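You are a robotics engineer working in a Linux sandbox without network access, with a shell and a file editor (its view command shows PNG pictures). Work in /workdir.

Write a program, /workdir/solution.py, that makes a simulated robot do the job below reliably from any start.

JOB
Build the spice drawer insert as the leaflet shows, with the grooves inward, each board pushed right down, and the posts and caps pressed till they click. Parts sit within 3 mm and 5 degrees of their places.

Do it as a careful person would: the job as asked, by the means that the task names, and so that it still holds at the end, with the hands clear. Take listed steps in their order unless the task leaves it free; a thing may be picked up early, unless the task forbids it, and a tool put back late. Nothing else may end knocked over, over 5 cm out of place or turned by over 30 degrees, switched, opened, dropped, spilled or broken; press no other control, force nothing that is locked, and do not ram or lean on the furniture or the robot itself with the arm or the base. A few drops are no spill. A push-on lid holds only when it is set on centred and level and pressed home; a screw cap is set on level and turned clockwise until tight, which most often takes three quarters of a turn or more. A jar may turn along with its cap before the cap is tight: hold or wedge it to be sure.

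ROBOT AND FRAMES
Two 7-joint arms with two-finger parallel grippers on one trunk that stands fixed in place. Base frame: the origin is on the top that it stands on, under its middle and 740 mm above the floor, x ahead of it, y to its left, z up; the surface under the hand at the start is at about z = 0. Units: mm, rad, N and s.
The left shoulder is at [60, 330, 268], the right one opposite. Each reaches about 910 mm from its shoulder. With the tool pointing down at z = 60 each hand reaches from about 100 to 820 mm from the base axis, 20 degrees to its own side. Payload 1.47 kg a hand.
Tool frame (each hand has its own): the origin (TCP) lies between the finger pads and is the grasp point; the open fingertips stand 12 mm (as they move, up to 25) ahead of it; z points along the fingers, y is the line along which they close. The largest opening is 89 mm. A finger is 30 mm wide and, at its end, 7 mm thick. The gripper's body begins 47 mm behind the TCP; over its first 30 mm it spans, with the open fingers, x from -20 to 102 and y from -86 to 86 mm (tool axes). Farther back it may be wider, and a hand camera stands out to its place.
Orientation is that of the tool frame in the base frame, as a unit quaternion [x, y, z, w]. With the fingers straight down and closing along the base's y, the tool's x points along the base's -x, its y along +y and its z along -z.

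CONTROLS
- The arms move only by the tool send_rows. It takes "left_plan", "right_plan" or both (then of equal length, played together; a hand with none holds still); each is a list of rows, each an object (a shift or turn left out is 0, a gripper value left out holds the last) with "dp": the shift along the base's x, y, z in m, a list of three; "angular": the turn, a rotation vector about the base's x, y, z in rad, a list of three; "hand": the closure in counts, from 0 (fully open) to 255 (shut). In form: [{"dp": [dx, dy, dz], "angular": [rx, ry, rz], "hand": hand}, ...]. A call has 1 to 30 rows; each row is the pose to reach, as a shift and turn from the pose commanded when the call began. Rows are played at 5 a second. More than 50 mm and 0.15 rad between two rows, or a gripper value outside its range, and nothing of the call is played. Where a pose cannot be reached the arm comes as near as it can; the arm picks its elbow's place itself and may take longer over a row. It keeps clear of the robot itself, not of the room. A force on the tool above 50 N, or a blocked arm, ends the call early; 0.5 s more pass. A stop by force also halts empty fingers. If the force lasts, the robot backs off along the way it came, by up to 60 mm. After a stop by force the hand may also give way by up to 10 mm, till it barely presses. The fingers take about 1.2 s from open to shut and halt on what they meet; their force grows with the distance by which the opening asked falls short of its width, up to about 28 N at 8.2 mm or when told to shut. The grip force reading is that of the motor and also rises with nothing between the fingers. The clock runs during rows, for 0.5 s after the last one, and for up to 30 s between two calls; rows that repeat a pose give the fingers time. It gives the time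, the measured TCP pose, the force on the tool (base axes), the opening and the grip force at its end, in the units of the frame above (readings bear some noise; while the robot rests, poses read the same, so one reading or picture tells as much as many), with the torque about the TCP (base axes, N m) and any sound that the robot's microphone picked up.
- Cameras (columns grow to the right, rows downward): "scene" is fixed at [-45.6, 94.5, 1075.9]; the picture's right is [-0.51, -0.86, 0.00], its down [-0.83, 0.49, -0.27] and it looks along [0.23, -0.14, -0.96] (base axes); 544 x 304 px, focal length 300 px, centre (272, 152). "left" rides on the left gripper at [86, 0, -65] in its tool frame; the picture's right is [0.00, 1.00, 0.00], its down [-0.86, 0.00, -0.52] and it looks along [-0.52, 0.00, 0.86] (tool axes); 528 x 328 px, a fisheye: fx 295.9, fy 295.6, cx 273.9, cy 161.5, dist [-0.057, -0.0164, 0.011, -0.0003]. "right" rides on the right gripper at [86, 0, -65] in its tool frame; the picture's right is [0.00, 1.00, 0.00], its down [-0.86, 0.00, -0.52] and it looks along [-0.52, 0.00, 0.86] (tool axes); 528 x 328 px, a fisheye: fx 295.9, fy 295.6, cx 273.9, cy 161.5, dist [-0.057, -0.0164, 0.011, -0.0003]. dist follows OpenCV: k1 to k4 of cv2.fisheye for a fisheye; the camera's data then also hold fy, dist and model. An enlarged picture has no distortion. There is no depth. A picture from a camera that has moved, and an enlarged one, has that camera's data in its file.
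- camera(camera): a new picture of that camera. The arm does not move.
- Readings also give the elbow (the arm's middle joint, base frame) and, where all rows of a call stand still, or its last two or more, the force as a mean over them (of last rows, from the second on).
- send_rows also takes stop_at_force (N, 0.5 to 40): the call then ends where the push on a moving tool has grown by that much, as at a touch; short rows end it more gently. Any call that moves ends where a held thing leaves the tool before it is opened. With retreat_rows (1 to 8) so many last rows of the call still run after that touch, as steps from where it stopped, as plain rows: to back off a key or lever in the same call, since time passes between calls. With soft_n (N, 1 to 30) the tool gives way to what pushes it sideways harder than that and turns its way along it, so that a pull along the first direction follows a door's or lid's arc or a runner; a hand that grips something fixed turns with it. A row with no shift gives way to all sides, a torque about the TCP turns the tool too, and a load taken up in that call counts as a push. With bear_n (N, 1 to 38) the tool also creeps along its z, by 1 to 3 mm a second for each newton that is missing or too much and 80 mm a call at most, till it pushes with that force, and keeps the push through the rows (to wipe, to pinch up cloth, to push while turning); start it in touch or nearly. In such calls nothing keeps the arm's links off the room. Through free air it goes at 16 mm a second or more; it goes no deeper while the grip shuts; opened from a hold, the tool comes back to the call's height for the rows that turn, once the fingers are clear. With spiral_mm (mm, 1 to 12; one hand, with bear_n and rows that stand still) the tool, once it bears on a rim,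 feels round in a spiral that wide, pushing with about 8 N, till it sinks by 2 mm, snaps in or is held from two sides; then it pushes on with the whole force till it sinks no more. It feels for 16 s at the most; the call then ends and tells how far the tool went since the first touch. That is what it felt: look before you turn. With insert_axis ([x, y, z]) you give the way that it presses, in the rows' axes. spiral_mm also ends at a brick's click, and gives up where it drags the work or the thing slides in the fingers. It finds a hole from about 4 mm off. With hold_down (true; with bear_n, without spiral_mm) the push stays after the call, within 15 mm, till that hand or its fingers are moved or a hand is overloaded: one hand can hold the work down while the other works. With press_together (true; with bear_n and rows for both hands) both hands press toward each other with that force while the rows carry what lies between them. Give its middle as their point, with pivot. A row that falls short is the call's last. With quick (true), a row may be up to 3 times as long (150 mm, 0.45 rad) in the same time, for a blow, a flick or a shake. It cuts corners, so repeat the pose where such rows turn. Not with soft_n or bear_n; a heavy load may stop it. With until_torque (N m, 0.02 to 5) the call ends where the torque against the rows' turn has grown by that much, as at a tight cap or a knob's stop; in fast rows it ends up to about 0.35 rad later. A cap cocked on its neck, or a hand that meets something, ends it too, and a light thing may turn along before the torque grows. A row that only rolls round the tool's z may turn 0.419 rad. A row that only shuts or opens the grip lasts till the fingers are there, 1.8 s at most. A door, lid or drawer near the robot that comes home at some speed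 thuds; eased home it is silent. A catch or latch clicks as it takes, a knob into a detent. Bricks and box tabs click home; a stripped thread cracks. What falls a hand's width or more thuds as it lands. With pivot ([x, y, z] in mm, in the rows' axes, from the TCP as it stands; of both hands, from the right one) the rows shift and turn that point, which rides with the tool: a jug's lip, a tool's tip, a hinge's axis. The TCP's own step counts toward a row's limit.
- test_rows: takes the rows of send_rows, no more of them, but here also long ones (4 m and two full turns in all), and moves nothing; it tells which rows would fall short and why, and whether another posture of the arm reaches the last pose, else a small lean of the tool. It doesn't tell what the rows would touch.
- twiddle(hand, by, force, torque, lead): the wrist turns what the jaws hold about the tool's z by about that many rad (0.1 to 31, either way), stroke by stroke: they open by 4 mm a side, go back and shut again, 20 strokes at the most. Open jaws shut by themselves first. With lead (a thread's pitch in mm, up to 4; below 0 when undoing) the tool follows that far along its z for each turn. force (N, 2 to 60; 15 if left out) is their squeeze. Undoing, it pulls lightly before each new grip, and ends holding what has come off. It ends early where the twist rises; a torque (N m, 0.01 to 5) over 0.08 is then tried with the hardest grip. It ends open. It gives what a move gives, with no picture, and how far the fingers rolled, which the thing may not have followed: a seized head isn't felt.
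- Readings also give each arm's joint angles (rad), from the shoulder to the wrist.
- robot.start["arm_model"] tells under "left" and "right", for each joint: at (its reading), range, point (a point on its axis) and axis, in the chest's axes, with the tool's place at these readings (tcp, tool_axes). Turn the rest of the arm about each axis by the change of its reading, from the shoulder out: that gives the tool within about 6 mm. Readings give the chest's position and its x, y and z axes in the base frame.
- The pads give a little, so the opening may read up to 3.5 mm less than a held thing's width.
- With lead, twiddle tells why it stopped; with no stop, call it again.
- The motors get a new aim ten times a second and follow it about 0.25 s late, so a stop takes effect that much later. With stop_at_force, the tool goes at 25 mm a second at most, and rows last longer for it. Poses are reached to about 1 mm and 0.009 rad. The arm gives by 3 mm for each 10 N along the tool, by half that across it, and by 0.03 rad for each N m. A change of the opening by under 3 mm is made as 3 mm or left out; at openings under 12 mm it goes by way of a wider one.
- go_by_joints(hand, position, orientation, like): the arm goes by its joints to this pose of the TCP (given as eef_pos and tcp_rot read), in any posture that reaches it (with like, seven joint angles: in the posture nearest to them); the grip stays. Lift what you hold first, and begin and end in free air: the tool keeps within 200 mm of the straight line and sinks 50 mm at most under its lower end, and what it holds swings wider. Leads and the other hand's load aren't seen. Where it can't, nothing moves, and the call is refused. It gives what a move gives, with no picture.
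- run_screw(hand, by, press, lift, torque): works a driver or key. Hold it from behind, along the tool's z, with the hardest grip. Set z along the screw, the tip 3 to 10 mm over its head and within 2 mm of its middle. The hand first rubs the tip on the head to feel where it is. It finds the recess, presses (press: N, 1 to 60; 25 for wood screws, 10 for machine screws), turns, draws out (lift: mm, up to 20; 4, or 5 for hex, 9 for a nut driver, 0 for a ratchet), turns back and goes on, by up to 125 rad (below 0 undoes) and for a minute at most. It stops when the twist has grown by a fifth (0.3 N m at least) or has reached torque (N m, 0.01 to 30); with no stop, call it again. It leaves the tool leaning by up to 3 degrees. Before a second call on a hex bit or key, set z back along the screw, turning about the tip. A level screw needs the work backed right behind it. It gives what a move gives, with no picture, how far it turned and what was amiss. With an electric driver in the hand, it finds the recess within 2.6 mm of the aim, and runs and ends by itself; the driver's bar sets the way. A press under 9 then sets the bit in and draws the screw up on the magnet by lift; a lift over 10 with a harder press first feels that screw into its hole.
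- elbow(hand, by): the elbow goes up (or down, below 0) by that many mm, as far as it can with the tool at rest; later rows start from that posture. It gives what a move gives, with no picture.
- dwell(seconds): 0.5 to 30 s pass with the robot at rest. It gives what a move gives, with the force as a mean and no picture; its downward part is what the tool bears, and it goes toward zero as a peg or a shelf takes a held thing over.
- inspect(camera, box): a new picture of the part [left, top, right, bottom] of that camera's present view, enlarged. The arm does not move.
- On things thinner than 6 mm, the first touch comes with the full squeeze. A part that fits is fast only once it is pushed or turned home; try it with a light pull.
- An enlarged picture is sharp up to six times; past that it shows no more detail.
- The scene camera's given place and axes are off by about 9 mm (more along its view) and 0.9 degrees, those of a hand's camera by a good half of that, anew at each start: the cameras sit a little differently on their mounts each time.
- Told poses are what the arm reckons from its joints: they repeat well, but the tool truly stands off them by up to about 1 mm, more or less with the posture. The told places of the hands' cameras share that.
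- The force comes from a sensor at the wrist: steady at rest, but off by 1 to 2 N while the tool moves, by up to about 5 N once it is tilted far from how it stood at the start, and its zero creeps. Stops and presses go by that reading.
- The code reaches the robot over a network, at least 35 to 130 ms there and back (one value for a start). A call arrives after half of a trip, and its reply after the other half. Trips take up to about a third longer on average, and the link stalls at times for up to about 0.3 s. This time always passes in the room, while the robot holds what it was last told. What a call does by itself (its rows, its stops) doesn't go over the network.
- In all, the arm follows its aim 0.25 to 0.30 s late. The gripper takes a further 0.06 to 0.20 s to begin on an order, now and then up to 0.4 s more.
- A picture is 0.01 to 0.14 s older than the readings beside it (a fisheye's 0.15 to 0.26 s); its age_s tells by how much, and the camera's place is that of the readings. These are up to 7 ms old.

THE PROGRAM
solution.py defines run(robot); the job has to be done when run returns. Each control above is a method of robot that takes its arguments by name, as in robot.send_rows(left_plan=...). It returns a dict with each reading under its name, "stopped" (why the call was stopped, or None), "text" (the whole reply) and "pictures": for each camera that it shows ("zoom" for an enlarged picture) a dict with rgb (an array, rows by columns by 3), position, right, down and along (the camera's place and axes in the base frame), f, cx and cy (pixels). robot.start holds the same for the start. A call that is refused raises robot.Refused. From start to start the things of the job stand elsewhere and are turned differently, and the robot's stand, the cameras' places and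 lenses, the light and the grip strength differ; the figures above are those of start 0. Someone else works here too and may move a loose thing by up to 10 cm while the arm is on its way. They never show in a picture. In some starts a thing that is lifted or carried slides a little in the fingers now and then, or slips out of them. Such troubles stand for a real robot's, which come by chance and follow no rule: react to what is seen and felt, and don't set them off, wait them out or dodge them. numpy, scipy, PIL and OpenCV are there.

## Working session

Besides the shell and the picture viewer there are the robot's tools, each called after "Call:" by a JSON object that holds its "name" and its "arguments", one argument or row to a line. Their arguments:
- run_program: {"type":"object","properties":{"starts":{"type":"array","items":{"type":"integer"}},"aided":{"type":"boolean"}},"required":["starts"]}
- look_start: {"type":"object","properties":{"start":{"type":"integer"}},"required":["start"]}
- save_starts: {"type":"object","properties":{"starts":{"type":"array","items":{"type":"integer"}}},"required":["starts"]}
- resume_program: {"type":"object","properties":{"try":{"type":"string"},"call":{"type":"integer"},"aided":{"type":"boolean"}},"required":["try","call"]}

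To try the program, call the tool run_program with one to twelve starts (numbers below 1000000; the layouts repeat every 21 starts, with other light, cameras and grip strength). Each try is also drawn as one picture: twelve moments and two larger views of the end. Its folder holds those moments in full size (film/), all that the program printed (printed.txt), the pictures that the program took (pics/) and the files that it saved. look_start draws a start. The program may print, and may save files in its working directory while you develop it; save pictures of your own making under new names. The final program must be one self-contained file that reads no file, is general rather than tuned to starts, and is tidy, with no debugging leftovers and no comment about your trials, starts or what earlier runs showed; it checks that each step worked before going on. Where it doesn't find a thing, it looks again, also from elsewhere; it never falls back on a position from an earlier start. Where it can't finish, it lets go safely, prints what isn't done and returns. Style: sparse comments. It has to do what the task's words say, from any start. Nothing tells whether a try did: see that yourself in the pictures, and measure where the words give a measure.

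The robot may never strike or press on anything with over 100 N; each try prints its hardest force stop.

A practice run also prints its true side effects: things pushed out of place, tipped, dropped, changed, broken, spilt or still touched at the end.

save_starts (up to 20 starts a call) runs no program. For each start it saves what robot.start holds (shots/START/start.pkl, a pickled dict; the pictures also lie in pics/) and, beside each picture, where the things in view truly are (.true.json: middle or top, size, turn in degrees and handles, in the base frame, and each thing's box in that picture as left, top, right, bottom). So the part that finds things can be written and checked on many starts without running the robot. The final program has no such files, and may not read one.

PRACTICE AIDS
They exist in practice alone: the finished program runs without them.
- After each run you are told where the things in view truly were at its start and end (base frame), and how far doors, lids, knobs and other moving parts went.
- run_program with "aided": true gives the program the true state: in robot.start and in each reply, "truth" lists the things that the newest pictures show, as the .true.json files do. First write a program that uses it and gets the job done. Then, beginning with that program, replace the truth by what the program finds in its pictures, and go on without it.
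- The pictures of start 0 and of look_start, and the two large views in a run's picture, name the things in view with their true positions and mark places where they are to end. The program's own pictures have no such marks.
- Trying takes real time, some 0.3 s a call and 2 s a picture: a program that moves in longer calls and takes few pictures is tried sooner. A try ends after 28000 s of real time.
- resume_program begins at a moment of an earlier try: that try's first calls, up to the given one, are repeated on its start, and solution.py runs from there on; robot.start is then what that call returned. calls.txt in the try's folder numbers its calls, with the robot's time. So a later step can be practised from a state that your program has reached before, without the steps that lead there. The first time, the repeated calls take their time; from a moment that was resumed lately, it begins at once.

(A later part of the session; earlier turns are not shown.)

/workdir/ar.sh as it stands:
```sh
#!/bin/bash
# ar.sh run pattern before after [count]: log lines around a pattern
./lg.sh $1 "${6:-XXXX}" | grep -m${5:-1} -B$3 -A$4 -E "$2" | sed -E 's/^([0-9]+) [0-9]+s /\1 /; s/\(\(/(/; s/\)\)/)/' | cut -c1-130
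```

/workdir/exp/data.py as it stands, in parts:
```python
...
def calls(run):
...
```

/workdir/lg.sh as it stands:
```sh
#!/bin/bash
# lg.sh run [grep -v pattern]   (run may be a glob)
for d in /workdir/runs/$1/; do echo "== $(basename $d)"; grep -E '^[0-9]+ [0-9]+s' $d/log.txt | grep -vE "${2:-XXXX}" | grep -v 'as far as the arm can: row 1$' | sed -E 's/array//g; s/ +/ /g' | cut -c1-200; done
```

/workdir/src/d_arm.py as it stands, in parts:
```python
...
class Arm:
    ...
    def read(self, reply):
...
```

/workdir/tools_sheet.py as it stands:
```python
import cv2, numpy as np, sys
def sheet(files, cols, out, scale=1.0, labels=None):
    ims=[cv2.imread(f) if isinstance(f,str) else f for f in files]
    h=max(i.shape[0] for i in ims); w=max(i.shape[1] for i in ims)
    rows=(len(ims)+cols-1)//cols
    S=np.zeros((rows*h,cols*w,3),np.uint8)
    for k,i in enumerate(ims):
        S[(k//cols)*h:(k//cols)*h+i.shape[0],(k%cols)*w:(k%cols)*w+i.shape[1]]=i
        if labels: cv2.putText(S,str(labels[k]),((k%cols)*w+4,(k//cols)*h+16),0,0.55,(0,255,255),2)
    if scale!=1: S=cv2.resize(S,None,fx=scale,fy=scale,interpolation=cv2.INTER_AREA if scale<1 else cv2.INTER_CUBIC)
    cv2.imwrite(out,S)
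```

```bash
cd /workdir && cat > tmp/q5.py <<'E'
exec(open('/workdir/exp/data.py').read())
cs=calls(glob.glob('runs/'+sys.argv[1])[0])
a=sys.argv[4] if len(sys.argv)>4 else 'right'
for n in range(int(sys.argv[2]),int(sys.argv[3])+1):
    c=cs[n]; r=c[2]
    if isinstance(r,dict) and a+'_eef_pos' in r: print(n,c[0],r['t'],r[a+'_eef_pos'],r[a+'_joint angles'],r[a+'_elbow'])
E
python tmp/q5.py 049_start50 84 93; python - <<'E'
import pickle
s=pickle.load(open('/workdir/shots/0/start.pkl','rb'))
print(s['arm_model']['right']['range'])
E
grep -l "cap slipped" runs/*/log.txt | while read f; do d=$(dirname $f); echo $d $(grep -c "cap slipped" $f) $(tail -1 $d/printed.txt); done; ./lg.sh "04[3-9]*" | grep -E "==|slid|room" | head -70
```

```text
[[-3.05433, 3.05433], [-2.02458, 2.05949], [-3.05433, 3.05433], [-0.05236, 3.15905], [-3.05433, 3.05433], [-1.65806, 3.10669], [-3.05433, 3.05433]]
runs/041_start13 1 the insert is built
runs/049_start44 1 not fitted: 1 x cap
== 043_start25
81 96s slide 129 148 (([24., 0., 0.]), ([0., 0., 0.]))
91 123s slid (([-3.39, 3.33, 0. ]), ([0. , 0. , 0.02])) 150
== 043_start26
507 622s DROPPED long side slide [ 402.52 -183.14 117.64]
715 859s DROPPED long divider slide [ 276.1 -167.12 112.63]
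== 043_start27
82 104s slide 131 148 (([20., 0., 0.]), ([0., 0., 0.]))
92 132s slid (([-0.29, 2.81, 0. ]), ([0. , 0. , 0.02])) 150
588 695s DROPPED short side slide [333.69 -50.47 118.39]
== 043_start28
88 111s slide 92 133 (([-4., 32., 0.]), ([ 0. , 0. , -0.31]))
99 141s slid (([ -2.91, -10.63, 0. ]), ([0. , 0. , 0.2])) 109
== 043_start30
973 1278s DROPPED short side slide [289.55 -54.47 116.98]
== 043_start31
81 93s slide 123 147 (([28., 4., 0.]), ([0., 0., 0.]))
92 122s slid (([-5.34, 5.54, 0. ]), ([0. , 0. , 0.07])) 150
== 043_start32
== 043_start34
424 534s DROPPED long side slide [ 215.71 -179.95 116.8 ]
== 043_start35
== 043_start36
84 108s slide 80 133 (([24., 0., 0.]), ([0. , 0. , 0.26]))
96 138s slid (([-9.44, 0.28, 0. ]), ([ 0. , 0. , -0.22])) 99
205 285s slide 99 138 (([ 0., 16., 0.]), ([0. , 0. , 0.31]))
216 300s slid (([ 0.25, -16.22, 0. ]), ([ 0. , 0. , -0.31])) 100
278 375s slide 100 139 (([ 0., 16., 0.]), ([0. , 0. , 0.31]))
289 389s slid (([ -1.38, -15.12, 0. ]), ([ 0. , 0. , -0.31])) 99
432 529s slide 99 138 (([ 0., 16., 0.]), ([0. , 0. , 0.31]))
444 561s slid (([ 0.04, -15.99, 0. ]), ([ 0. , 0. , -0.31])) 99
570 673s slide 99 138 (([ 0., 16., 0.]), ([0. , 0. , 0.31]))
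== 043_start37
82 99s slide 101 131 (([-8., 32., 0.]), ([ 0. , 0. , -0.31]))
93 129s slid (([ -1.5 , -10.23, 0. ]), ([0. , 0. , 0.19])) 111
== 043_start38
== 044_start36
84 0s slide 80 133 (([24., 0., 0.]), ([0. , 0. , 0.26]))
105 131s slid (([-13.37, -1.2 , 0. ]), ([ 0. , 0. , -0.22])) 95
105 131s slide 95 135 (([8., 4., 0.]), ([0. , 0. , 0.26]))
125 154s slid (([-8.02, -4.04, 0. ]), ([ 0. , 0. , -0.26])) 95
125 154s slide 95 135 (([8., 4., 0.]), ([0. , 0. , 0.26]))
145 176s slid (([-8.13, -3.96, 0. ]), ([ 0. , 0. , -0.26])) 95
201 234s slide 96 136 (([8., 8., 0.]), ([0. , 0. , 0.26]))
221 256s slid (([-9.2 , -7.16, 0. ]), ([ 0. , 0. , -0.26])) 95
221 256s slide 95 135 (([8., 4., 0.]), ([0. , 0. , 0.26]))
241 278s slid (([-8.01, -3.96, 0. ]), ([ 0. , 0. , -0.26])) 95
241 278s slide 95 135 (([8., 4., 0.]), ([0. , 0. , 0.26]))
261 302s slid (([-7.96, -4.03, 0. ]), ([ 0. , 0. , -0.26])) 95
379 401s slide 95 136 (([8., 4., 0.]), ([0. , 0. , 0.26]))
== 045_start25
== 046_start34
== 047_start36
84 0s room 80
105 131s slid [44. 8. 0.] (([-7.39, 1.23, 0. ]), ([ 0. , 0. , -0.07]))
124 152s slid [ 7.39 -1.23 0. ] (([-3.85, 2.88, 0. ]), ([ 0. , 0. , -0.05]))
== 048_start25
== 049_start42
82 99s room 150
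== 049_start43
82 102s room 150
== 049_start44
81 101s room 110
100 141s slid [44. 0. 0.] (([0.28, 3.98, 0. ]), ([0. , 0. , 0.04]))
== 049_start45
88 106s room 137
107 142s slid [16. 0. 0.] (([-0.03, 3.07, 0. ]), ([ 0. , 0. , -0.01]))
== 049_start46
87 104s room 130
106 141s slid [24. 0. 0.] (([0.87, 4.58, 0. ]), ([0. , 0. , 0.05]))Traceback (most recent call last):
  File "/workdir/tmp/q5.py", line 6, in <module>
    if isinstance(r,dict) and a+'_eef_pos' in r: print(n,c[0],r['t'],r[a+'_eef_pos'],r[a+'_joint angles'],r[a+'_elbow'])
                                                              ~^^^^^
KeyError: 't'
```

```bash
cd /workdir && ./ar.sh 049_start49 "did not enter" 22 150 1 "track|held|heard"
```

```text
472 press 91.1 [-0.2 -2. 20.7] False [-0.1 0.4]
472 home long side -0.3 20.7 False
474 STEP 5 long side
476 plan right long side 0 [0. 0.6 0.1] [308. 20.] [180. -0. -0.] [175. -0. -0.]
485 grip long side 8 8.0 [-0.06 -0.58 -0.42] [-1.1 -0.7 4.9]
491 in hand [ 0.06 1.81 -0. ] [ 0. -0. -31.46] 0.67
491 align [ 0.62 1.33 -25.23] [ -3.51 1.69 -27.15]
495 in hand [ 0. -0.01 -0. ] [0. 0. 0.09] 0.7
495 align [-0.43 -0.09 -0.33] [-3.13 1.66 -1.49]
500 rests 1 [ -1.2 0. 0. -1.2 -12. ] 1.9 0.3
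502 rests 1 [ -1.2 1. 0. 1.2 -12. ] 3.5 0.0
503 rests 1 [ -1.2 -1. 0. 1.2 -12. ] 3.0 -0.0
504 rests 1 [ -1.2 2. 0. 1.2 -12. ] 3.2 0.3
505 rests 1 [ -1.2 -2. 0. 1.2 -12. ] 1.9 0.3
506 rests 1 [ -1.2 3. 0. 1.2 -12. ] 1.7 0.2
508 rests 1 [ -1.2 -3. 0. 3.6 -12. ] 3.2 0.2
509 rests 1 [ -1.2 4. 0. 3.6 -12. ] 3.2 0.2
510 rests 1 [ -1.2 -4. 0. 3.6 -12. ] 1.9 0.1
515 rests 1 [ -3.6 0. 0. 3.6 -12. ] 1.9 0.2
517 rests 1 [ -3.6 1. 0. 6. -12. ] 4.9 1.9
519 rests 1 [ -3.6 -1. 0. 8.4 -12. ] 2.1 0.4
521 probe 1 [ -3.6 2. 0. 10.8 -12. ]
521 SETBACK a board did not enter its grooves
522 STEP 5 long side
526 lower 7.1 [ 0.3 -0.1 0.8] [-0.06 -0.08 -0.03] False
527 press 69.0 [-0.9 -0.7 6. ] False [-0.2 -0.5]
528 press 69.0 [-0.6 -2.7 9.5] False [-0.2 -0.2]
529 press 69.0 [-2.2 -0.9 11.4] False [-0.2 -0.2]
530 press 69.0 [-2.6 -1. 15.4] False [-0.2 -0.4]
530 levelled 1.1
536 in hand [-0.16 0.01 -0. ] [-0.01 0. 1.93] 0.6
536 align [ 0.48 0.67 -25.42] [-0.22 -5.14 2.16]
540 in hand [-0.15 0.01 -0. ] [-0.01 0. 1.95] 0.57
540 align [ 0.42 0.45 -0.05] [ 0.06 -5.49 1.73]
546 rests 1 [ -1.2 0. 0. 1.2 -12. ] 1.6 0.2
548 rests 1 [ -1.2 1. 0. 3.6 -12. ] 3.3 0.2
549 rests 1 [ -1.2 -1. 0. 3.6 -12. ] 2.7 0.2
550 rests 1 [ -1.2 2. 0. 3.6 -12. ] 1.7 0.0
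552 rests 1 [ -1.2 -2. 0. 6. -12. ] 3.3 -0.1
553 rests 1 [ -1.2 3. 0. 6. -12. ] 3.2 -0.1
554 rests 1 [ -1.2 -3. 0. 6. -12. ] 1.9 -0.1
556 rests 1 [ -1.2 4. 0. 8.4 -12. ] 4.6 4.4
557 rests 1 [ -1.2 -4. 0. 8.4 -12. ] 4.4 4.6
563 probe 1 [ -3.6 0. 0. 6. -12. ]
567 abut [ 1.2 0. 0. 6. -12. ] [ 3.53 -0.32 -1.31]
572 rests -1 [ 0. 0. 0. 6. -2.4] 2.0 1.3
573 rests -1 [ 0. 0. 1. 6. -2.4] 2.4 1.1
575 probe -1 [ 0. 0. -1. 6. 0.]
577 lower 27.4 [ 1.1 -0.3 1.2] [0.01 0.21 0.01] False
578 hop [1.2 0. ]
579 lower 27.3 [1.9 1.8 1.1] [0.09 0.14 0.06] False
580 hop [-1.2 0. ]
581 lower 27.0 [-0.9 0.4 0.4] [-0.02 0.06 0.03] False
582 hop [0. 1.2]
583 lower 27.5 [0.5 0.1 1.4] [-0.02 -0.06 0.01] False
584 hop [ 0. -1.2]
585 lower 27.0 [-0.3 -1.7 0.9] [-0.04 -0.05 -0.2 ] False
586 hop [2.4 0. ]
587 lower 27.3 [ 0.5 -0.9 2.4] [-0.03 0.4 -0.09] False
588 hop [-2.4 0. ]
589 lower 26.9 [-0.3 -1.2 0.9] [-0.12 0.02 -0.16] False
590 hop [1.2 1.2]
591 lower 27.0 [1.2 1.1 1.8] [0.08 0.3 0.01] False
592 hop [-1.2 -1.2]
593 lower 26.6 [ 0. -0.5 1.7] [ 0. 0.35 -0.09] False
594 hop [ 1.2 -1.2]
595 lower 26.8 [-0.3 -1.7 1.2] [-0.08 -0.1 -0.2 ] False
596 hop [-1.2 1.2]
597 lower 26.4 [-0.5 -0.5 1. ] [-0.05 -0.05 -0.06] False
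597 SETBACK a long side stuck on its way down
598 STEP 5 long side
602 lower 4.0 [-0.2 -0.3 1.4] [-0.01 0. -0.02] False
603 press 67.0 [ 1. -0.5 2.3] False [0.4 0.1]
604 press 67.0 [-3.2 -1.7 10.2] False [0.5 0.3]
605 press 67.0 [ 0.1 -2.1 10.3] False [0.6 0.5]
606 press 67.0 [ 0.6 -2.1 13.5] False [0.6 0.4]
607 press 67.0 [-2.9 -0.7 19. ] False [0.6 0.3]
607 levelled -2.0
613 in hand [-0.44 0.11 -0.01] [-0.01 0.01 0.67] 0.61
613 align [ 0.65 -2.01 -25.38] [-3.96 -9.47 0.59]
617 in hand [ 0.03 -0.09 0. ] [-0.01 0.01 1.17] 0.61
617 align [-0.02 0.08 -0.29] [ 1.53 -3.19 3.64]
623 rests 1 [ -1.2 0. 0. 1.2 -12. ] 2.3 -0.2
625 rests 1 [ -1.2 1. 0. 3.6 -12. ] 3.1 0.0
626 rests 1 [ -1.2 -1. 0. 3.6 -12. ] 2.9 -0.1
627 rests 1 [ -1.2 2. 0. 3.6 -12. ] 1.4 0.0
629 rests 1 [ -1.2 -2. 0. 6. -12. ] 3.2 -0.1
630 rests 1 [ -1.2 3. 0. 6. -12. ] 2.0 -0.1
632 rests 1 [ -1.2 -3. 0. 8.4 -12. ] 4.7 3.2
633 rests 1 [ -1.2 4. 0. 8.4 -12. ] 4.5 3.4
634 rests 1 [ -1.2 -4. 0. 8.4 -12. ] 3.1 2.9
640 probe 1 [ -3.6 0. 0. 6. -12. ]
644 abut [ 1.2 0. 0. 6. -12. ] [ 2.21 -0.02 -1.1 ]
649 rests -1 [ 0. 0. 0. 6. -2.4] 1.8 1.1
650 rests -1 [ 0. 0. 1. 6. -2.4] 3.0 1.1
652 probe -1 [ 0. 0. -1. 6. 0.]
654 lower 27.5 [1.7 0.4 2.5] [ 0.05 0.21 -0.01] False
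655 hop [1.2 0. ]
656 lower 27.3 [0.4 0.4 0.8] [0.01 0.02 0.07] False
657 hop [-1.2 0. ]
658 lower 27.2 [-0.5 0. 0.6] [-0.02 0. 0.01] False
659 hop [0. 1.2]
660 lower 27.4 [1.4 1.7 0. ] [ 0.08 -0.07 0.14] False
661 hop [ 0. -1.2]
662 lower 27.1 [ 0.1 -0.2 0.6] [-0.04 0.04 -0.03] False
663 hop [2.4 0. ]
664 lower 27.3 [ 0.8 -0.2 1.3] [-0.05 0.03 -0.05] False
665 hop [-2.4 0. ]
666 lower 26.7 [ 0. -0.5 -0.2] [-0.06 0.07 -0.07] False
667 hop [1.2 1.2]
668 lower 27.0 [2.6 1.3 0.2] [ 0.05 0.09 -0.09] False
669 hop [-1.2 -1.2]
670 lower 26.7 [-0.4 -2.3 1.2] [-0.1 -0.07 -0.26] False
671 hop [ 1.2 -1.2]
672 lower 26.8 [-0.1 -1.2 0.7] [-0.09 -0.02 -0.16] False
673 hop [-1.2 1.2]
674 lower 26.6 [-0.7 0.1 1.3] [-0.05 -0.01 -0.01] False
674 SETBACK a long side stuck on its way down
687 base [ 0.18 -0.39 0. ] 0.0 [0.98, 0.98, 0.95, 0.98]
687 STEP 5 long side
691 lower 4.0 [ 1.2 -0.2 1.5] [0. 0.08 0.01] False
692 press 65.0 [-0.3 -1.1 5.4] False [0.1 0. ]
693 press 64.9 [-3.5 -2.4 11.5] False [0.3 0.1]
694 press 65.0 [-1.5 -0.9 12.1] False [ 0.3 -0.1]
695 press 64.9 [ 0.4 -1.3 12.4] False [0.3 0. ]
696 press 64.9 [-0.7 -2.8 16.9] False [0.4 0.1]
696 levelled -2.1
702 in hand [-0.63 0.01 -0.01] [ 0. -0. -0.05] 0.59
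702 align [ 0.72 -0.44 -25.08] [-0.83 -5.51 6.66]
706 in hand [-0.64 -0.01 -0.01] [-0.01 0.01 0.49] 0.58
706 align [-0.11 0.12 -0.38] [-0.52 -5.6 -0.77]
712 rests 1 [ -1.2 0. 0. 1.2 -12. ] 1.9 0.1
714 rests 1 [ -1.2 1. 0. 3.6 -12. ] 3.3 0.1
715 rests 1 [ -1.2 -1. 0. 3.6 -12. ] 2.9 0.3
716 rests 1 [ -1.2 2. 0. 3.6 -12. ] 2.0 0.1
718 rests 1 [ -1.2 -2. 0. 6. -12. ] 3.1 0.3
719 rests 1 [ -1.2 3. 0. 6. -12. ] 1.6 0.2
721 rests 1 [ -1.2 -3. 0. 8.4 -12. ] 4.9 3.9
722 rests 1 [ -1.2 4. 0. 8.4 -12. ] 3.7 3.8
723 rests 1 [ -1.2 -4. 0. 8.4 -12. ] 3.8 4.4
729 probe 1 [ -3.6 0. 0. 6. -12. ]
733 abut [ 1.2 0. 0. 6. -12. ] [ 2.39 0.18 -1.2 ]
737 rests -1 [ 0. 0. 0. 6. -4.8] 1.4 -0.1
738 rests -1 [ 0. 0. 1. 6. -4.8] 2.2 0.4
741 probe -1 [ 0. 0. -1. 6. 0.]
743 lower 27.6 [-1. -0.6 2.6] [ 0.02 -0.1 -0.01] False
744 hop [1.2 0. ]
745 lower 27.5 [ 0.1 -0.3 1.9] [ 0.04 0.15 -0.01] False
746 hop [-1.2 0. ]
747 lower 29.3 [-0.4 -0.5 0. ] [0.04 0. 0.01] False
748 hop [0. 1.2]
749 lower 27.3 [-0.2 -0.5 1.6] [0.04 0.35 0.06] False
750 hop [ 0. -1.2]
751 lower 27.3 [-1.5 -0.8 1.7] [-0.04 -0.09 -0.06] False
752 hop [2.4 0. ]
753 lower 27.7 [-0.1 0. 1.5] [ 0.04 -0.11 0.04] False
754 hop [-2.4 0. ]
755 lower 28.4 [-1.1 -0.7 0.6] [0.05 0.3 0. ] False
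756 hop [1.2 1.2]
757 lower 27.2 [1.9 0.8 0. ] [ 0.09 -0.03 0.04] False
758 hop [-1.2 -1.2]
759 lower 26.9 [-0.1 -0.7 0.8] [ 0.02 -0.02 0. ] False
760 hop [ 1.2 -1.2]
761 lower 26.9 [-1.3 -1.3 2. ] [-0.01 0.1 -0.1 ] False
762 hop [-1.2 1.2]
763 lower 26.6 [-1.1 0. 0.6] [ 0.01 -0.06 0.01] False
763 SETBACK a long side stuck on its way down
768 lower 42.7 [ 0. -0.3 -0.4] [0.02 0.02 0.02] False
769 press 77.1 [ 0. -0.2 -0.4] False [-0.2 0.7]
770 press 76.4 [-0.1 -0.1 0. ] False [0.2 0.6]
771 press 76.0 [-0.4 -0.3 1.3] False [0.3 1. ]
772 press 75.4 [-1. -1.2 2.9] False [0.1 1.5]
773 press 74.2 [0.2 0.9 2.5] False [0. 0.2]
```

```bash
cd /workdir && ./ar.sh 049_start49 "^491 .*in hand" 3 8 1; ./lg.sh "049_start49" | grep -E "cal|in hand|SETBACK|STEP" | sed -n 1,200p | awk '{$2="";print}' | cut -c1-110 | head -90; sed -n 1,276p src/b_see.py
```

```text
485 grip long side 8 8.0 [-0.06 -0.58 -0.42] [-1.1 -0.7 4.9]
491 held long side [0 0 1] yaw 0 tilt 0
491 track [ 0.62 -0.21 0. ] 0.33 0.97
491 in hand [ 0.06 1.81 -0. ] [ 0. -0. -31.46] 0.67
491 align [ 0.62 1.33 -25.23] [ -3.51 1.69 -27.15]
495 held long side [ 0 -3 1] yaw -2 tilt 0
495 track [-0.35 -0.33 0. ] -0.01 0.88
495 in hand [ 0. -0.01 -0. ] [0. 0. 0.09] 0.7
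495 align [-0.43 -0.09 -0.33] [-3.13 1.66 -1.49]
500 rests 1 [ -1.2 0. 0. -1.2 -12. ] 1.9 0.3
502 rests 1 [ -1.2 1. 0. 1.2 -12. ] 3.5 0.0
503 rests 1 [ -1.2 -1. 0. 1.2 -12. ] 3.0 -0.0
55  cal left 4 [ 274.26 -190.9 9.44] 176.4 1.0 [ 2.35 -4.51 -3.44 -2.27 -9.67 3.21]
88  cal right 6 [ 274.7 -190.57 11.08] 176.37 1.0 [-6.23 3.68 10.92 4.14 -1.89 -5.32]
88  STEP 0 post
171  STEP 1 post
233  STEP 2 post
330  STEP 3 post
406  STEP 4 long side
430  in hand [-0.19 -0.51 -0. ] [ 0. -0. 3.97] 0.91
434  in hand [ 0.01 0. -0. ] [-0. 0. 0.05] 0.94
461  STEP 5 long side
474  STEP 5 long side
491  in hand [ 0.06 1.81 -0. ] [ 0. -0. -31.46] 0.67
495  in hand [ 0. -0.01 -0. ] [0. 0. 0.09] 0.7
521  SETBACK a board did not enter its grooves
522  STEP 5 long side
536  in hand [-0.16 0.01 -0. ] [-0.01 0. 1.93] 0.6
540  in hand [-0.15 0.01 -0. ] [-0.01 0. 1.95] 0.57
597  SETBACK a long side stuck on its way down
598  STEP 5 long side
613  in hand [-0.44 0.11 -0.01] [-0.01 0.01 0.67] 0.61
617  in hand [ 0.03 -0.09 0. ] [-0.01 0.01 1.17] 0.61
674  SETBACK a long side stuck on its way down
687  STEP 5 long side
702  in hand [-0.63 0.01 -0.01] [ 0. -0. -0.05] 0.59
706  in hand [-0.64 -0.01 -0.01] [-0.01 0.01 0.49] 0.58
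763  SETBACK a long side stuck on its way down
790  STEP 5 long side
812  in hand [ 0.37 1.95 -0. ] [ 0. -0. -33.04] 0.66
816  in hand [ 0.09 -0.01 -0. ] [ 0. 0. -0.25] 0.65
819  in hand [ 0.38 -0.01 -0. ] [-0. -0. 0.59] 0.65
875  SETBACK a long side stuck on its way down
876  STEP 5 long side
905  in hand [-1.77 0.2 -0.01] [ 0.01 0. -1.53] 0.64
909  in hand [ 0.08 -0.05 0. ] [-0.01 -0. 1.44] 0.56
912  in hand [ 0.11 -0.02 0. ] [-0. -0. 0.32] 0.61
945  STEP 6 short side
962  in hand [ 0.25 3.38 -0. ] [ 0. -0. -50.87] 0.71
966  in hand [-0.01 -0.14 -0. ] [-0. 0. 2.72] 0.69
997  SETBACK a board found no groove
998  STEP 6 short side
1015  in hand [-0.25 -0.03 -0. ] [-0.02 0. 2.43] 0.65
1019  in hand [ 0. -0.01 -0. ] [ 0. -0. -0.18] 0.67
1069  SETBACK a board did not enter its grooves
1070  STEP 6 short side
1087  in hand [-0.03 -0.07 -0. ] [-0.02 0. 1.83] 0.65
1091  in hand [-0.01 -0.06 0. ] [-0.02 0. 1.58] 0.69
1139  SETBACK a board found no groove
1152  STEP 6 short side
1169  in hand [0.03 0.03 0. ] [-0.01 0. 0.28] 0.69
1173  in hand [-0. 0. -0.] [ 0.02 -0. -1.03] 0.71
1176  in hand [-0. -0.07 0. ] [-0.03 0. 1.4 ] 0.64
1227  SETBACK a board did not enter its grooves
1241  STEP 6 short side
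1263  in hand [ 0.33 -0.3 -0.09] [ 0.33 -0. 1.23] 0.86
1267  in hand [ 0. 0.02 -0. ] [0. 0. 0.01] 0.86
1270  in hand [ 0. 0. -0.] [ 0.02 -0. 0.07] 0.84
1295  STEP 7 short side
1312  in hand [ 0.39 -0.57 -0. ] [-0. -0. 3.65] 0.93
1316  in hand [-0. -0.01 -0. ] [-0. -0. 0.32] 0.94
1341  STEP 8 long divider
1358  in hand [ 0.44 -0.45 -0. ] [0. 0. 2.06] 0.87
1362  in hand [ 0.33 0.01 -0. ] [ 0. 0. -0.27] 0.81
1388  STEP 9 long divider
1405  in hand [ 0.42 -0.34 -0. ] [-0. 0. 1.7] 0.7
1409  in hand [-0.62 -0. -0. ] [ 0. 0. -29.6] 0.51
1436  STEP 10 short divider
1453  in hand [ 0.01 -0.52 -0. ] [ 0. -0. 3.18] 0.94
1457  in hand [ 0.01 0.02 -0. ] [ 0. 0. -0.26] 0.96
1484  STEP 11 short divider
1501  in hand [ 0.01 -0.46 -0. ] [-0. 0. 2.91] 0.92
1505  in hand [ 0.01 -0. -0. ] [ 0. -0. 0.15] 0.92
1532  STEP 12 short divider
1549  in hand [ 0.01 -0.55 -0. ] [-0. 0. 3.62] 0.96
1553  in hand [ 0.01 0.02 -0. ] [-0. 0. -0.24] 0.94
1580  STEP 13 cap
1613  STEP 14 cap
1649  STEP 15 cap
1695  STEP 16 cap
1710  STEP 16 cap
# ---------------------------------------------------------------- pictures

class Camera:
    """What is learnt about a hand camera: how it sits on its mount and how it shows the table's colour."""

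    def __init__(self):
        self.mount = np.zeros(6)
        self.table = None


class View:
    """A hand camera's picture, with the tool pose that it was taken from."""

    def __init__(self, pic, camera, width):
        self.rgb = np.asarray(pic['rgb'], np.float32)
        u, _, v = np.linalg.svd(np.array([pic['right'], pic['down'], pic['along']], float).T)
        self.told = frame(pic['position'], u @ v)
        self.tool = self.told @ inv(LENS)
        self.dist = pic.get('dist') if pic.get('model') == 'fisheye' else None
        self.f = np.array([pic['f'], pic.get('fy') or pic['f']], float)
        self.c = np.array([pic['cx'], pic['cy']], float) - (0.0 if self.dist is None else 0.45)
        self.size = np.array(self.rgb.shape[1::-1])
        self.blockers = posed(self.tool, finger_boxes(width))
        self.camera, self.maps, self.smalls = camera, {}, None
        if camera.table is None:
            camera.table = self.table_colour()

    @property
    def cam(self):
        return self.told @ twist(self.camera.mount)

    @property
    def eye(self):
        return self.cam[:3, 3]

    @property
    def area(self):
        """The part of the table that lies near enough to show well."""
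        x, y, _ = self.eye
        return max(x - 260, TABLE[0]), min(x + 260, TABLE[1]), max(y - 240, TABLE[2]), min(y + 240, TABLE[3])

    def without(self, load):
        """The view less what the load, if any, takes up of it."""
        view = copy.copy(self)
        view.blockers = self.blockers + (load.boxes(self.tool) if load else [])
        return view

    def px(self, P, cam=None):
        cam = self.cam if cam is None else cam
        q = (np.asarray(P, float) - cam[:3, 3]) @ cam[:3, :3]
        if self.dist is None:
            return self.c + self.f * q[..., :2] / np.maximum(q[..., 2:], 1e-3)
        r = np.maximum(np.hypot(q[..., 0], q[..., 1]), 1e-9)
        a = np.minimum(np.arctan2(r, q[..., 2]), 1.5)
        k, a2 = self.dist, a * a
        a = a * (1 + a2 * (k[0] + a2 * (k[1] + a2 * (k[2] + a2 * k[3]))))
        return self.c + self.f * q[..., :2] * (a / r)[..., None]

    def inside(self, uv, margin=1.0):
        ok = ((uv >= margin) & (uv <= self.size - 1 - margin)).all(-1)
        return ok if self.dist is None else ok & (norm(uv - self.c) < 285 - margin)

    def shows(self, P, margin=1.0, grow=2.0):
        P = np.asarray(P, float)
        return self.inside(self.px(P), margin) & ~hidden(self.eye, P, self.blockers, grow)

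    def sample(self, image, uv):
        shape = uv.shape[:-1]
        uv = uv.reshape(-1, 2).astype(np.float32)
        n = len(uv)
        uv = np.concatenate([uv, np.zeros((1024 - n % 1024, 2), np.float32)]).reshape(-1, 1024, 2)
        out = cv2.remap(image, uv, None, cv2.INTER_LINEAR, borderMode=cv2.BORDER_REPLICATE)
        return out.reshape((-1,) + image.shape[2:])[:n].reshape(shape + image.shape[2:])

    def mean(self, kind, P):
        """The mean of a map over those of the points that show."""
        P = np.asarray(P, float).reshape(-1, 3)
        P = P[self.shows(P)]
        return float(self.sample(self[kind], self.px(P)).mean()) if len(P) else np.nan

    def table_colour(self):
        P = grid((0, 600, -700, 380), 8.0, 0.0)
        c = np.log(self.sample(cv2.blur(self.rgb, (3, 3)), self.px(P))[self.shows(P)] + 2)
        c = c[c[:, 1] > np.percentile(c[:, 1], 25)]
        red = c[:, 0] - c[:, 1]
        return np.exp(np.median(c[np.abs(red - np.percentile(red, 15)) < 0.06], 0)).astype(np.float32)

    def __getitem__(self, kind):
        """A map of the picture, with the colours taken relative to the table's."""
        if not self.maps:
            rel = (self.rgb + 2) / self.camera.table
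            r, g, b = np.log(cv2.GaussianBlur(rel, (0, 0), 0.7 if self.dist is not None else 1.5)).transpose(2, 0, 1)
            wood, grey = ramp(r - b, 0.14, 0.32), ramp((r + b) / 2 - g, 0.05, 0.14)
            table = (1 - wood) * (1 - grey)
            level = np.median(g[table > 0.8]) if (table > 0.8).mean() > 0.05 else 0.0
            dark, redness = ramp(level - g, 0.35, 0.7), r - g - 0.2 * (g - level)
            r, g, b = (rel / np.exp(level)).transpose(2, 0, 1)
            self.maps = dict(wood=wood, table=table, metal=grey * (1 - wood) * (1 - dark), black=grey * (1 - wood) * dark,
                             bright=0.55 * r + 0.35 * g + 0.1 * b, timber=r - 0.75 * b, steel=3 * (b - 0.85 * g),
                             shade=-(r + g + b) / 3, pale=wood * (1 - dark), redness=redness, colour=np.dstack([r, g, b]))
        return np.ascontiguousarray(self.maps[kind], np.float32)


def ramp(x, lo, hi):
    return np.clip((x - lo) / (hi - lo), 0, 1)


def grid(area, res, z):
    x, y = np.meshgrid(np.arange(area[0], area[1], res), np.arange(area[2], area[3], res))
    return np.stack([x, y, np.full_like(x, z)], -1)


def around(T, r):
    return T[0, 3] - r, T[0, 3] + r, T[1, 3] - r, T[1, 3] + r


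def rect(a, b, x=0.0, y=0.0):
    return np.array([(x - a, y - b), (x + a, y - b), (x + a, y + b), (x - a, y + b)], float)


def disc(r, n=24):
    a = np.arange(n) * 2 * np.pi / n
    return r * np.c_[np.cos(a), np.sin(a)]


def stencil(polygons, yaw, res, half):
    size = 2 * half + 1
    fine = np.zeros((4 * size, 4 * size), np.uint8)
    for p in polygons:
        uv = 4 * (p @ rot('z', yaw)[:2, :2].T / res + half) + 1.5
        cv2.fillPoly(fine, [np.round(16 * uv).astype(np.int32)], 255, shift=4)
    return cv2.resize(fine, (size, size), interpolation=cv2.INTER_AREA).astype(np.float32) / 255


def match(image, seen, P, cores, rims, yaws, apart, count=1):
    """Places on a level grid where the image is high within all cores and low in all rims, as (score, pose)."""
    res = P[0, 1, 0] - P[0, 0, 0]
    half = int(max(norm(p).max() for p in cores + rims) / res) + 1
    seen = seen.astype(np.float32)
    best, turn = np.full(seen.shape, -1.0), np.zeros(seen.shape)

    def mean(kernel, unseen):
        weight = cv2.filter2D(seen, -1, kernel / kernel.sum(), borderType=cv2.BORDER_CONSTANT)
        total = cv2.filter2D(image * seen, -1, kernel / kernel.sum(), borderType=cv2.BORDER_CONSTANT)
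        return np.where(weight > 0.5, total / np.maximum(weight, 0.5), unseen)

    for yaw in yaws:
        outside = 1 - stencil(cores, yaw, res, half)
        score = (np.min([mean(stencil([p], yaw, res, half), -9) for p in cores], 0)
                 - np.max([mean(stencil([p], yaw, res, half) * outside, 9) for p in rims], 0))
        turn, best = np.where(score > best, yaw, turn), np.maximum(score, best)
    found = []
    for _ in range(count):
        k = np.unravel_index(best.argmax(), best.shape)
        if best[k] > 0:
            found.append((float(best[k]), flat(P[k][0], P[k][1], turn[k], P[k][2])))
        best[norm(P[..., :2] - P[k][:2]) < apart] = -1
    return found


def scan(view, kind, area, res, z, *args):
    """Matches on a level plane in one of the view's maps, with the grey feet of the arms' columns blanked out."""
    P = grid(area, res, z)
    x, y, _ = np.moveaxis(view.eye + (P - view.eye) * (view.eye[2] - 8) / (view.eye[2] - z), -1, 0)
    clear = np.hypot(x - COLUMN[0], np.abs(y) - COLUMN[1]) > 66
    return match(view.sample(view[kind], view.px(P)) * clear, view.shows(P), P, *args)


class Outline:
    """Points on a thing's edges, with the edge's direction and the side on which the picture is higher."""

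    def __init__(self, kind):
        self.kind = kind
        self.P, self.along, self.high = np.zeros((3, 0, 3))

    def line(self, a, b, high, step, trim=0.0):
        a, b = np.array(a, float), np.array(b, float)
        length = norm(b - a)
        n = max(1, round((length - 2 * trim) / step))
        t = trim + (np.arange(n) + 0.5) * (length - 2 * trim) / n
        along = np.tile((b - a) / length, (n, 1))
        self.P = np.r_[self.P, a + t[:, None] * along]
        self.along, self.high = np.r_[self.along, along], np.r_[self.high, np.tile(high, (n, 1))]
        return self

    def loop(self, polygon, z, step, sign=1, trim=0.0, skip=()):
        """The edges of a level, anticlockwise polygon; the picture is higher inside it if the sign is positive."""
        for k, (a, b) in enumerate(zip(polygon, np.roll(polygon, -1, 0))):
            if k not in skip:
                self.line((*a, z), (*b, z), sign * np.array([a[1] - b[1], b[0] - a[0], 0]) / norm(b - a), step, trim)
        return self

    def join(self, other, T):
        self.P, R = np.r_[self.P, apply(T, other.P)], T[:3, :3].T
        self.along, self.high = np.r_[self.along, other.along @ R], np.r_[self.high, other.high @ R]


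def silhouette(kind, corners, eye):
    """The outline of a convex body as seen from the eye; the picture is higher inside it."""
    middle = corners.mean(0)
    axes = np.linalg.svd((middle - eye)[None])[2]
    q = (corners - eye) @ axes.T
    rim = corners[cv2.convexHull((q[:, 1:] / q[:, :1]).astype(np.float32), returnPoints=False)[:, 0]]
    outline = Outline(kind)
    for a, b in zip(rim, np.roll(rim, -1, 0)):
        n = np.cross(b - a, a - eye)
        outline.line(a, b, n * np.sign(n @ (middle - a)) / norm(n), 1.5)
    return outline


def find_edges(view, outline, T, reach, blockers=()):
    """Looks for each edge point within reach (mm) of its expected place.

    Gives the points tried, which of them were found, where in the picture, the normals there and pixels per mm.
    """
    P = apply(T, outline.P)
    uv = view.px(P)
    tried = np.flatnonzero(view.shows(P, 4, 1.0) & ~hidden(view.eye, P, blockers, 0.8))
    P, uv = P[tried], uv[tried]
    t = view.px(P + 0.1 * outline.along[tried] @ T[:3, :3].T) - uv
    t /= norm(t)[:, None] + 1e-9
    n = np.c_[-t[:, 1], t[:, 0]]
    scale = ((view.px(P + 0.1 * outline.high[tried] @ T[:3, :3].T) - uv) * n).sum(1) / 0.1
    n, scale = n * np.sign(scale)[:, None], np.abs(scale)
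    radius = np.clip(reach * scale, 1.5, 45)
    s = np.arange(-radius.max(initial=2) - 4, radius.max(initial=2) + 4, 0.5)
    xy = uv[:, None, None] + s[:, None, None] * n[:, None, None] + np.arange(-2.0, 3)[:, None] * t[:, None, None]
    slope = 2 * gaussian_filter1d(view.sample(view[outline.kind], xy).mean(2), 2 if view.dist is not None else 3, 1, order=1)
    slope = norm(slope) if outline.kind == 'colour' else slope
    peak = (slope >= np.roll(slope, 1, 1)) & (slope >= np.roll(slope, -1, 1)) & (np.abs(s) <= radius[:, None])
    k = (peak * np.sqrt(np.maximum(slope, 0)) * (1 - 0.5 * (s / radius[:, None]) ** 2)).argmax(1).clip(1, len(s) - 2)
    i = np.arange(len(k))
    a, b, c = slope[i, k - 1], slope[i, k], slope[i, k + 1]
    at = uv + n * (s[k] + 0.25 * np.clip((a - c) / np.minimum(a - 2 * b + c, -1e-9), -1, 1))[:, None]
    return tried, peak[i, k] & (b > 0.012) & view.inside(at, 2), at, n, scale


def fit(views, outline, T, free, reaches, blockers=(), camera=None):
    """Moves a thing (and the mount of a camera, if given) until its edges meet those in the pictures.

    The free motions are indices into its own shift and turn. Gives the pose and the share of edge points that agree.
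    """
    free, share = list(free), 0.0
    for reach in reaches:
        seen = [(view, *find_edges(view, outline, T, reach, blockers)) for view in views]
        if sum(ok.sum() for _, _, ok, *_ in seen) < 8:
            return T, 0.0

        def placed(x):
            v = np.zeros(6)
            v[free] = x[:len(free)]
            return T @ twist(v)

        def misses(x):
            out, Q = [], apply(placed(x), outline.P)
            for view, tried, ok, at, n, scale in seen:
                cam = view.told @ twist(x[-6:]) if camera else view.cam
                miss = ((view.px(Q[tried[ok]], cam) - at[ok]) * n[ok]).sum(1)
                out.append(miss / np.maximum(0.25 * reach * scale[ok], 0.4))
            return np.concatenate(out)

        x = np.r_[np.zeros(len(free)), camera.mount if camera else []]
        prior = np.r_[np.where(np.array(free) < 3, 0.5 / reach, 0.007), MOUNT_PRIOR if camera else []] ** 2
        miss = misses(x)
        J = np.stack([(misses(x + step) - miss) / 0.01 for step in 0.01 * np.eye(len(x))], 1)
        for k in range(8):
            Jw = J / (1 + (miss / max(1, 4 - k)) ** 2)[:, None]
            x = x - np.linalg.solve(Jw.T @ J + np.diag(prior), Jw.T @ miss + prior * x)
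            miss = misses(x)
        T = placed(x)
        if camera:
            camera.mount = x[-6:]
        share = (np.abs(miss) < 2).sum() / sum(len(tried) for _, tried, *_ in seen)
    return T, share
```

```bash
cd /workdir && sed -n 1,230p src/c_parts.py
```

```text
# ---------------------------------------------------------------- the parts

LEVEL = (0, 1, 5)
SOCKETS = np.array([(135, 95), (-135, 95), (-135, -95), (135, -95)], float)
BASE_TOP = 12.0
BASE_BODY = [box((-150, -110, -BASE_TOP), (150, 110, 0)), box((-128, -88, -1), (128, 88, 0))]

BASE_EDGES = Outline('bright').loop(rect(150, 110), 0, 5, trim=2).loop(rect(128, 88), 0.3, 5, -1, trim=2)
for corner in SOCKETS:
    BASE_EDGES.loop(rect(6.4, 6.4, *corner), 0, 2.2, -1, trim=2)

Grasp = collections.namedtuple('Grasp', 'cost pose width opening slack', defaults=[0])


def spot_base(view, walled=False):
    kind, z, a, b = ('wood', BASE_TOP + 55, 139, 99) if walled else ('pale', BASE_TOP, 150, 110)
    found = scan(view, kind, (-60, 700, -560, 200), 5.0, z, [rect(a, b)], [rect(a + 19, b + 19)], range(0, 180, 3), 100)
    return at_height(found[0][1], BASE_TOP) if found and found[0][0] > 0.45 else None


def pinch(point, yaw, lean):
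    """The tool pose that has the middle of the pads at the point."""
    R = wrist(yaw, lean)
    return frame(point - 12 * R[:, 2], R)


def low_pinch(x, yaw, lean, tip=TIP):
    """The tool pose that takes a low thing at x with the pads' ends, just clear of what it lies on."""
    R = wrist(yaw, lean)
    T = frame((x, 0, 0) - R @ (-9 * np.clip(lean / 30, -1, 1), 0, tip - 7), R)
    return moved(T, dz=1.5 - apply(T, (-16 * np.sign(lean), 0, tip))[2])


class Thing:
    def __init__(self, kind, pose, doubt=0):
        self.kind, self.pose, self.doubt = kind, pose, doubt

    def boxes(self, T=np.eye(4)):
        return posed(T @ self.pose, self.kind.body)


def summit(kind):
    """The middle of the top of a part, in its own frame."""
    P = skin(kind.body, 3)
    return P[P[:, 2] > P[:, 2].max() - 1].mean(0)


class Board:
    """A kind of board. Its frame lies in the middle of the top edge, with x along it and y out of the grooved face."""
    hands = dict(left=4, right=0)

    def __init__(self, name, length, thick, height, holds, grooves=(), slots=(), slotted=1):
        self.name, self.length, self.width, self.height = name, length, thick, height
        self.grooves, self.slots, self.slotted = grooves, slots, slotted
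        a, b = length / 2, thick / 2
        self.body = [box((-a, -b, -height), (a, b, 0))]
        self.rest = frame((0, 0, height))
        self.turns = [flat(0, 0, yaw) for yaw in ((0,) if grooves else (0, 180))]
        self.grasps = [Grasp(cost + abs(lean) / 5, flat(0, 0, yaw) @ pinch((-x, 0, -10), 0, lean), thick, thick + 16)
                       for cost, x in holds for lean in (0, 15, -15, 30) for yaw in ((0, 180) if grooves else (0,))]
        self.map = 'bright' if grooves else 'timber'
        self.plain = Outline(self.map).loop(rect(a, b), 0, 4, trim=1, skip=(1, 3)).loop(rect(a, b), 0, 0.5, trim=1, skip=(0, 2))
        self.edges = Outline(self.map)
        ends = [-a] + [x + s * 4.2 for x in slots for s in (-1, 1) if slotted > 0] + [a]
        for x0, x1 in zip(ends[::2], ends[1::2]):
            top = rect((x1 - x0) / 2, b, (x0 + x1) / 2)
            self.edges.loop(top, 0, 0.6, trim=1, skip=(0, 2)).loop(top, 0, 2.5, trim=1, skip=(1, 2, 3) if grooves else (1, 3))
        if grooves:
            ends = [-a] + [x + s * 4.2 for x in grooves for s in (-1, 1)] + [a]
            for x0, x1 in zip(ends[::2], ends[1::2]):
                self.edges.line((x0, b, 0), (x1, b, 0), (0, -1, 0), 2.5, 1)
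            for x in grooves:
                self.edges.loop(rect(4.2, 1.5, x, b - 1.5), 0, 0.4, -1, trim=0.7, skip=(2,))
        self.sparse = Outline(self.map).loop(rect(a, b), 0, 8, trim=8, skip=(1, 3))
        for x in grooves:
            self.sparse.loop(rect(4.2, 1.5, x, b - 1.5), 0, 1, -1, trim=0.5, skip=(0, 2))
        self.held = copy.copy(self.edges)
        self.held.kind = 'colour'

    def steps(self, view, T, shifts, margin):
        """How much the top's colour changes at either end, for each shift along the board; nan where an end is hidden."""
        x = np.add.outer(shifts, np.outer((1, -1), self.length / 2 + np.array([-6 - margin, -3 - margin, -margin, margin, 14, 18])))
        P = apply(T, x[..., None] * (1, 0, 0))
        colours = view.sample(view['colour'], view.px(P))
        steps = norm(colours[:, :, 3:] - np.median(colours[:, :, :3], 2, keepdims=True)).min(2)
        return np.where(view.shows(P, 3).all(2), steps, np.nan)

    def spot(self, view, strip):
        """The pose of a board whose top is that strip, or None."""
        line = grid((-70, 70, 0, 1), 4.0, 0.0)
        if (view.mean('redness', apply(strip, line)) < 0.37) != bool(self.grooves):
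            return None
        shifts = np.arange(60 - self.length / 2, self.length / 2 - 60)
        steps = gaussian_filter1d(np.nan_to_num(self.steps(view, strip, shifts, 2.0).min(1)), 1.5)
        return self.measure(view, strip @ frame((shifts[steps.argmax()], 0, 0)), 0.83) if steps.max() > 0.1 else None

    def measure(self, view, T, least=0.6):
        """The pose of the upright board, turned so that its grooves fit, or None."""
        T, rough = fit([view], self.plain if self.grooves else self.edges, T, LEVEL, (4, 2, 1.2))
        if self.grooves:
            notches = 0.0
            for x, s in itertools.product(self.grooves, (1, -1)):
                notch = grid((x - 1.5, x + 1.6, s * 2.7 - 0.5, s * 2.7 + 0.6), 0.5, 0.0)
                before, at, after = (view.mean('bright', apply(T, notch + (dx, 0, 0))) for dx in (-9, 0, 9))
                notches += s * np.nan_to_num(before + after - 2 * at)
            if abs(notches) < 0.5:
                return None
            T = T @ flat(0, 0, 0 if notches > 0 else 180)
        T, share = fit([view], self.edges, T, LEVEL, (2.5, 1.5, 1))
        steps = self.steps(view, T, [0], 3.5)
        return T if max(share, rough - 0.1) > least and (steps > 0.12).any() and not (steps < 0.12).any() else None


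LONG_SIDE = Board('long side', 256, 8, 55, ((0, 0), (2, 25), (2, -40)), grooves=(-67.5, 0, 67.5))
SHORT_SIDE = Board('short side', 176, 8, 55, ((0, 12), (2, 35), (3, -20)), grooves=(-31.7, 31.7))
LONG_DIVIDER = Board('long divider', 266, 5, 50, ((0, 0), (2, 25)), slots=(-67.5, 0, 67.5))
SHORT_DIVIDER = Board('short divider', 186, 5, 50, ((0, 8), (2, 0)), slots=(-31.7, 31.7), slotted=-1)
BOARDS = LONG_SIDE, SHORT_SIDE, LONG_DIVIDER, SHORT_DIVIDER


def spot_strips(view, known):
    """Frames on long narrow strips of wood at the height of a board's top, other than the known boxes."""
    P = grid(view.area, 2.0, 52.0)
    image = view.sample(view['timber'], view.px(P))
    image = cv2.morphologyEx(cv2.GaussianBlur(image, (0, 0), 0.7), cv2.MORPH_TOPHAT, np.ones((7, 7)))
    free = cv2.erode((view.shows(P) & ~hidden(view.eye, P, known, 2)).astype(np.uint8), np.ones((5, 5)))
    image = np.sqrt(image) * free * view.sample(view['wood'], view.px(P))
    size, peaks, strips = int(norm(image.shape)), [], []
    for yaw in range(180):
        M = cv2.getRotationMatrix2D((image.shape[1] / 2, image.shape[0] / 2), yaw, 1)
        M[:, 2] += (size - np.array(image.shape[::-1])) / 2
        scores, back = cv2.blur(cv2.warpAffine(image, M, (size, size)), (81, 3)), cv2.invertAffineTransform(M)
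        peaks += [(scores[v, u], yaw, *(P[0, 0, :2] + 2 * back @ (u, v, 1))) for v, u in enumerate(scores.argmax(1)) if scores[v, u] > 0.2]
    for _, yaw, x, y in sorted(peaks, reverse=True):
        if len(strips) < 12 and not any(within(T, (x, y, 0), 130, 14) for T in strips):
            strips.append(flat(x, y, yaw, 52))
    return strips


def spot_boards(view, base, known, kinds):
    """The upright boards of those kinds that the view shows."""
    found = []
    for strip, kind in itertools.product(spot_strips(view, known) if kinds else (), kinds):
        z = kind.height + base[2, 3] * within(base, strip[:3, 3], 150, 110)
        T = kind.spot(view, moved(strip, *((strip[:3, 3] - view.eye) * (z - 52) / (52 - view.eye[2]))))
        if T is not None:
            found.append(Thing(kind, T))
    return found


class Small:
    """A post or a cap in one of its attitudes. Its frame lies under its middle, on what it rests on."""
    hands, rest = dict(left=3, right=0), np.eye(4)

    def spot(self, view, area, floor=0.0, count=6, res=2.0, yaws=None):
        found = scan(view, self.map, area, res, floor + self.top, self.cores, self.rims, yaws or self.yaws, self.apart, count)
        return [(score, at_height(T, floor)) for score, T in found if score > self.least]

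    def corners(self, T, grow):
        return apply(T, skin([(B, half + grow) for B, half in self.body], 100))


class Standing(Small):
    """A post on its tenon."""
    name, map, width, top, apart, least = 'post', 'metal', 22, 67, 25, 0.45
    body = [box((-11, -11, 11), (11, 11, 67)), box((-6, -6, 0), (6, 6, 11)), box((-4, -4, 67), (4, 4, 75))]
    cores = [rect(4, 4)] + [rect(2.5, 2.5, x, y) for x in (8, -8) for y in (8, -8)]
    rims = [rect(2, 13, x, 0) for x in (16, -16)] + [rect(13, 2, 0, y) for y in (16, -16)]
    yaws, rim, give = range(0, 90, 10), 11, 8
    turns = [flat(0, 0, yaw) for yaw in range(0, 360, 90)]
    grasps = [Grasp(abs(lean) / 12, pinch((0, 0, 50), 0, lean), 22, 38) for lean in (0, 15, -15, 30, -30, 45)]
    edges = Outline('steel')
    for x, y in rect(7.85, 7.85):
        edges.loop(rect(2.9, 2.9, x, y), 67, 0.5, trim=1)

    def measure(self, view, T):
        T, _ = fit([view], self.edges, T, LEVEL, (2.5, 1.5, 1), posed(T, self.body[2:]))
        Q, share = fit([view], self.edges, T, (0, 1, 2, 5), (1, 1), posed(T, self.body[2:]))
        return None if share < 0.6 else Q if near(T, Q, 4, 3) else T


class Lying(Small):
    """A post on its side, with x toward its stud."""
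    name, map, width, top, apart, least = 'post', 'metal', 22, 20, 30, 0.6
    body = [box((-26, -11, 0), (29, 11, 22)), box((-37, -6, 5), (37, 6, 17))]
    cores = [rect(14, 10, x) for x in (-14, 14)]
    rims = [rect(30, 3, 0, y) for y in (22, -22)] + [rect(3, 14, x, 0) for x in (47, -47)]
    yaws = range(0, 180, 10)
    turns, hands = [np.eye(4)], dict(left=0.5, right=0)
    upright = frame((11, 0, 37), rot('y', -90))
    grasps = [Grasp(cost + extra, low_pinch(12, yaw, lean), 22, opening) for extra, opening in ((0, 42), (2, 32))
              for cost, yaw, lean in ((0, 180, -30), (1, 180, -22), (3, 180, -14), (1, 0, 52), (2, 0, 60), (2, 0, 45))]
    grasps += [Grasp(abs(lean) / 12 + extra, low_pinch(0, yaw, lean), 22, opening) for extra, opening in ((1, 42), (3, 32))
               for yaw, lean in ((0, 0), (180, 0), (0, 25), (180, 25), (180, 50), (180, 60), (0, -15), (0, -30))]
    grasps += [Grasp(6 + abs(lean) / 12, low_pinch(0, yaw, lean, tip_reach(75)), 75, 87)
               for yaw in (90, -90) for lean in (0, 15, -15, 30, -30, -36, 45, 55, 62)]
    edges = Outline('steel').loop(rect(5.5, 5.6, -31.5), 16.8, 0.5, trim=1, skip=(1,))
    for y in (7.85, -7.85):
        edges.loop(rect(27.4, 2.9, 1.5, y), 22, 0.5, trim=1, skip=(0, 2))
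        edges.line((-25, np.sign(y) * 10.75, 22), (28, np.sign(y) * 10.75, 22), (0, -np.sign(y), 0), 2.5)

    def spot(self, view, *args):
        tenon = grid((-36, -29.9, -5, 5.1), 1.0, 14.0)
        return [(score, max((T, T @ flat(0, 0, 180)), key=lambda Q: np.nan_to_num(view.mean('steel', apply(Q, tenon)))))
                for score, T in super().spot(view, *args)]

    def measure(self, view, T):
        rails = [box((-24.5, -9, 0), (27.5, 9, 20))]
        fits = [fit([view], self.edges, Q, LEVEL, (4, 2.5, 1.5, 0.8, 0.6), posed(Q, rails)) for Q in (T, T @ flat(0, 0, 180))]
        (_, worse), (T, share) = sorted(fits, key=lambda f: f[1])
        return T if share > max(0.6, worse + 0.08) else None


class Cap(Small):
    name, map, width, top, apart, least = 'cap', 'black', 27, 11, 25, 0.5
    body = [box((-13, -13, 0), (13, 13, 15))]
    cores, rims, yaws, rim, give = [disc(11)], [disc(22)], (0,), 8, 3
    turns = [flat(0, 0, yaw) for yaw in range(0, 360, 15)]
    grasps = [Grasp(abs(lean) / 12 + extra, low_pinch(0, 0, lean), 27, opening)
              for extra, opening in ((0, 43), (2, 35)) for lean in (0, 15, -15, 30, -30, 45)]
    shape = np.concatenate([np.c_[disc(r, 48), np.full(48, z)] for r, z in ((13.5, 0), (13.5, 11), (10.5, 15))])

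    def measure(self, view, T):
        T, share = fit([view], silhouette('shade', self.shape, apply(inv(T), view.eye)), T, (0, 1), (4, 2.5, 1.5, 0.8))
        return T if share > 0.6 else None


STANDING, LYING, CAP = Standing(), Lying(), Cap()
```

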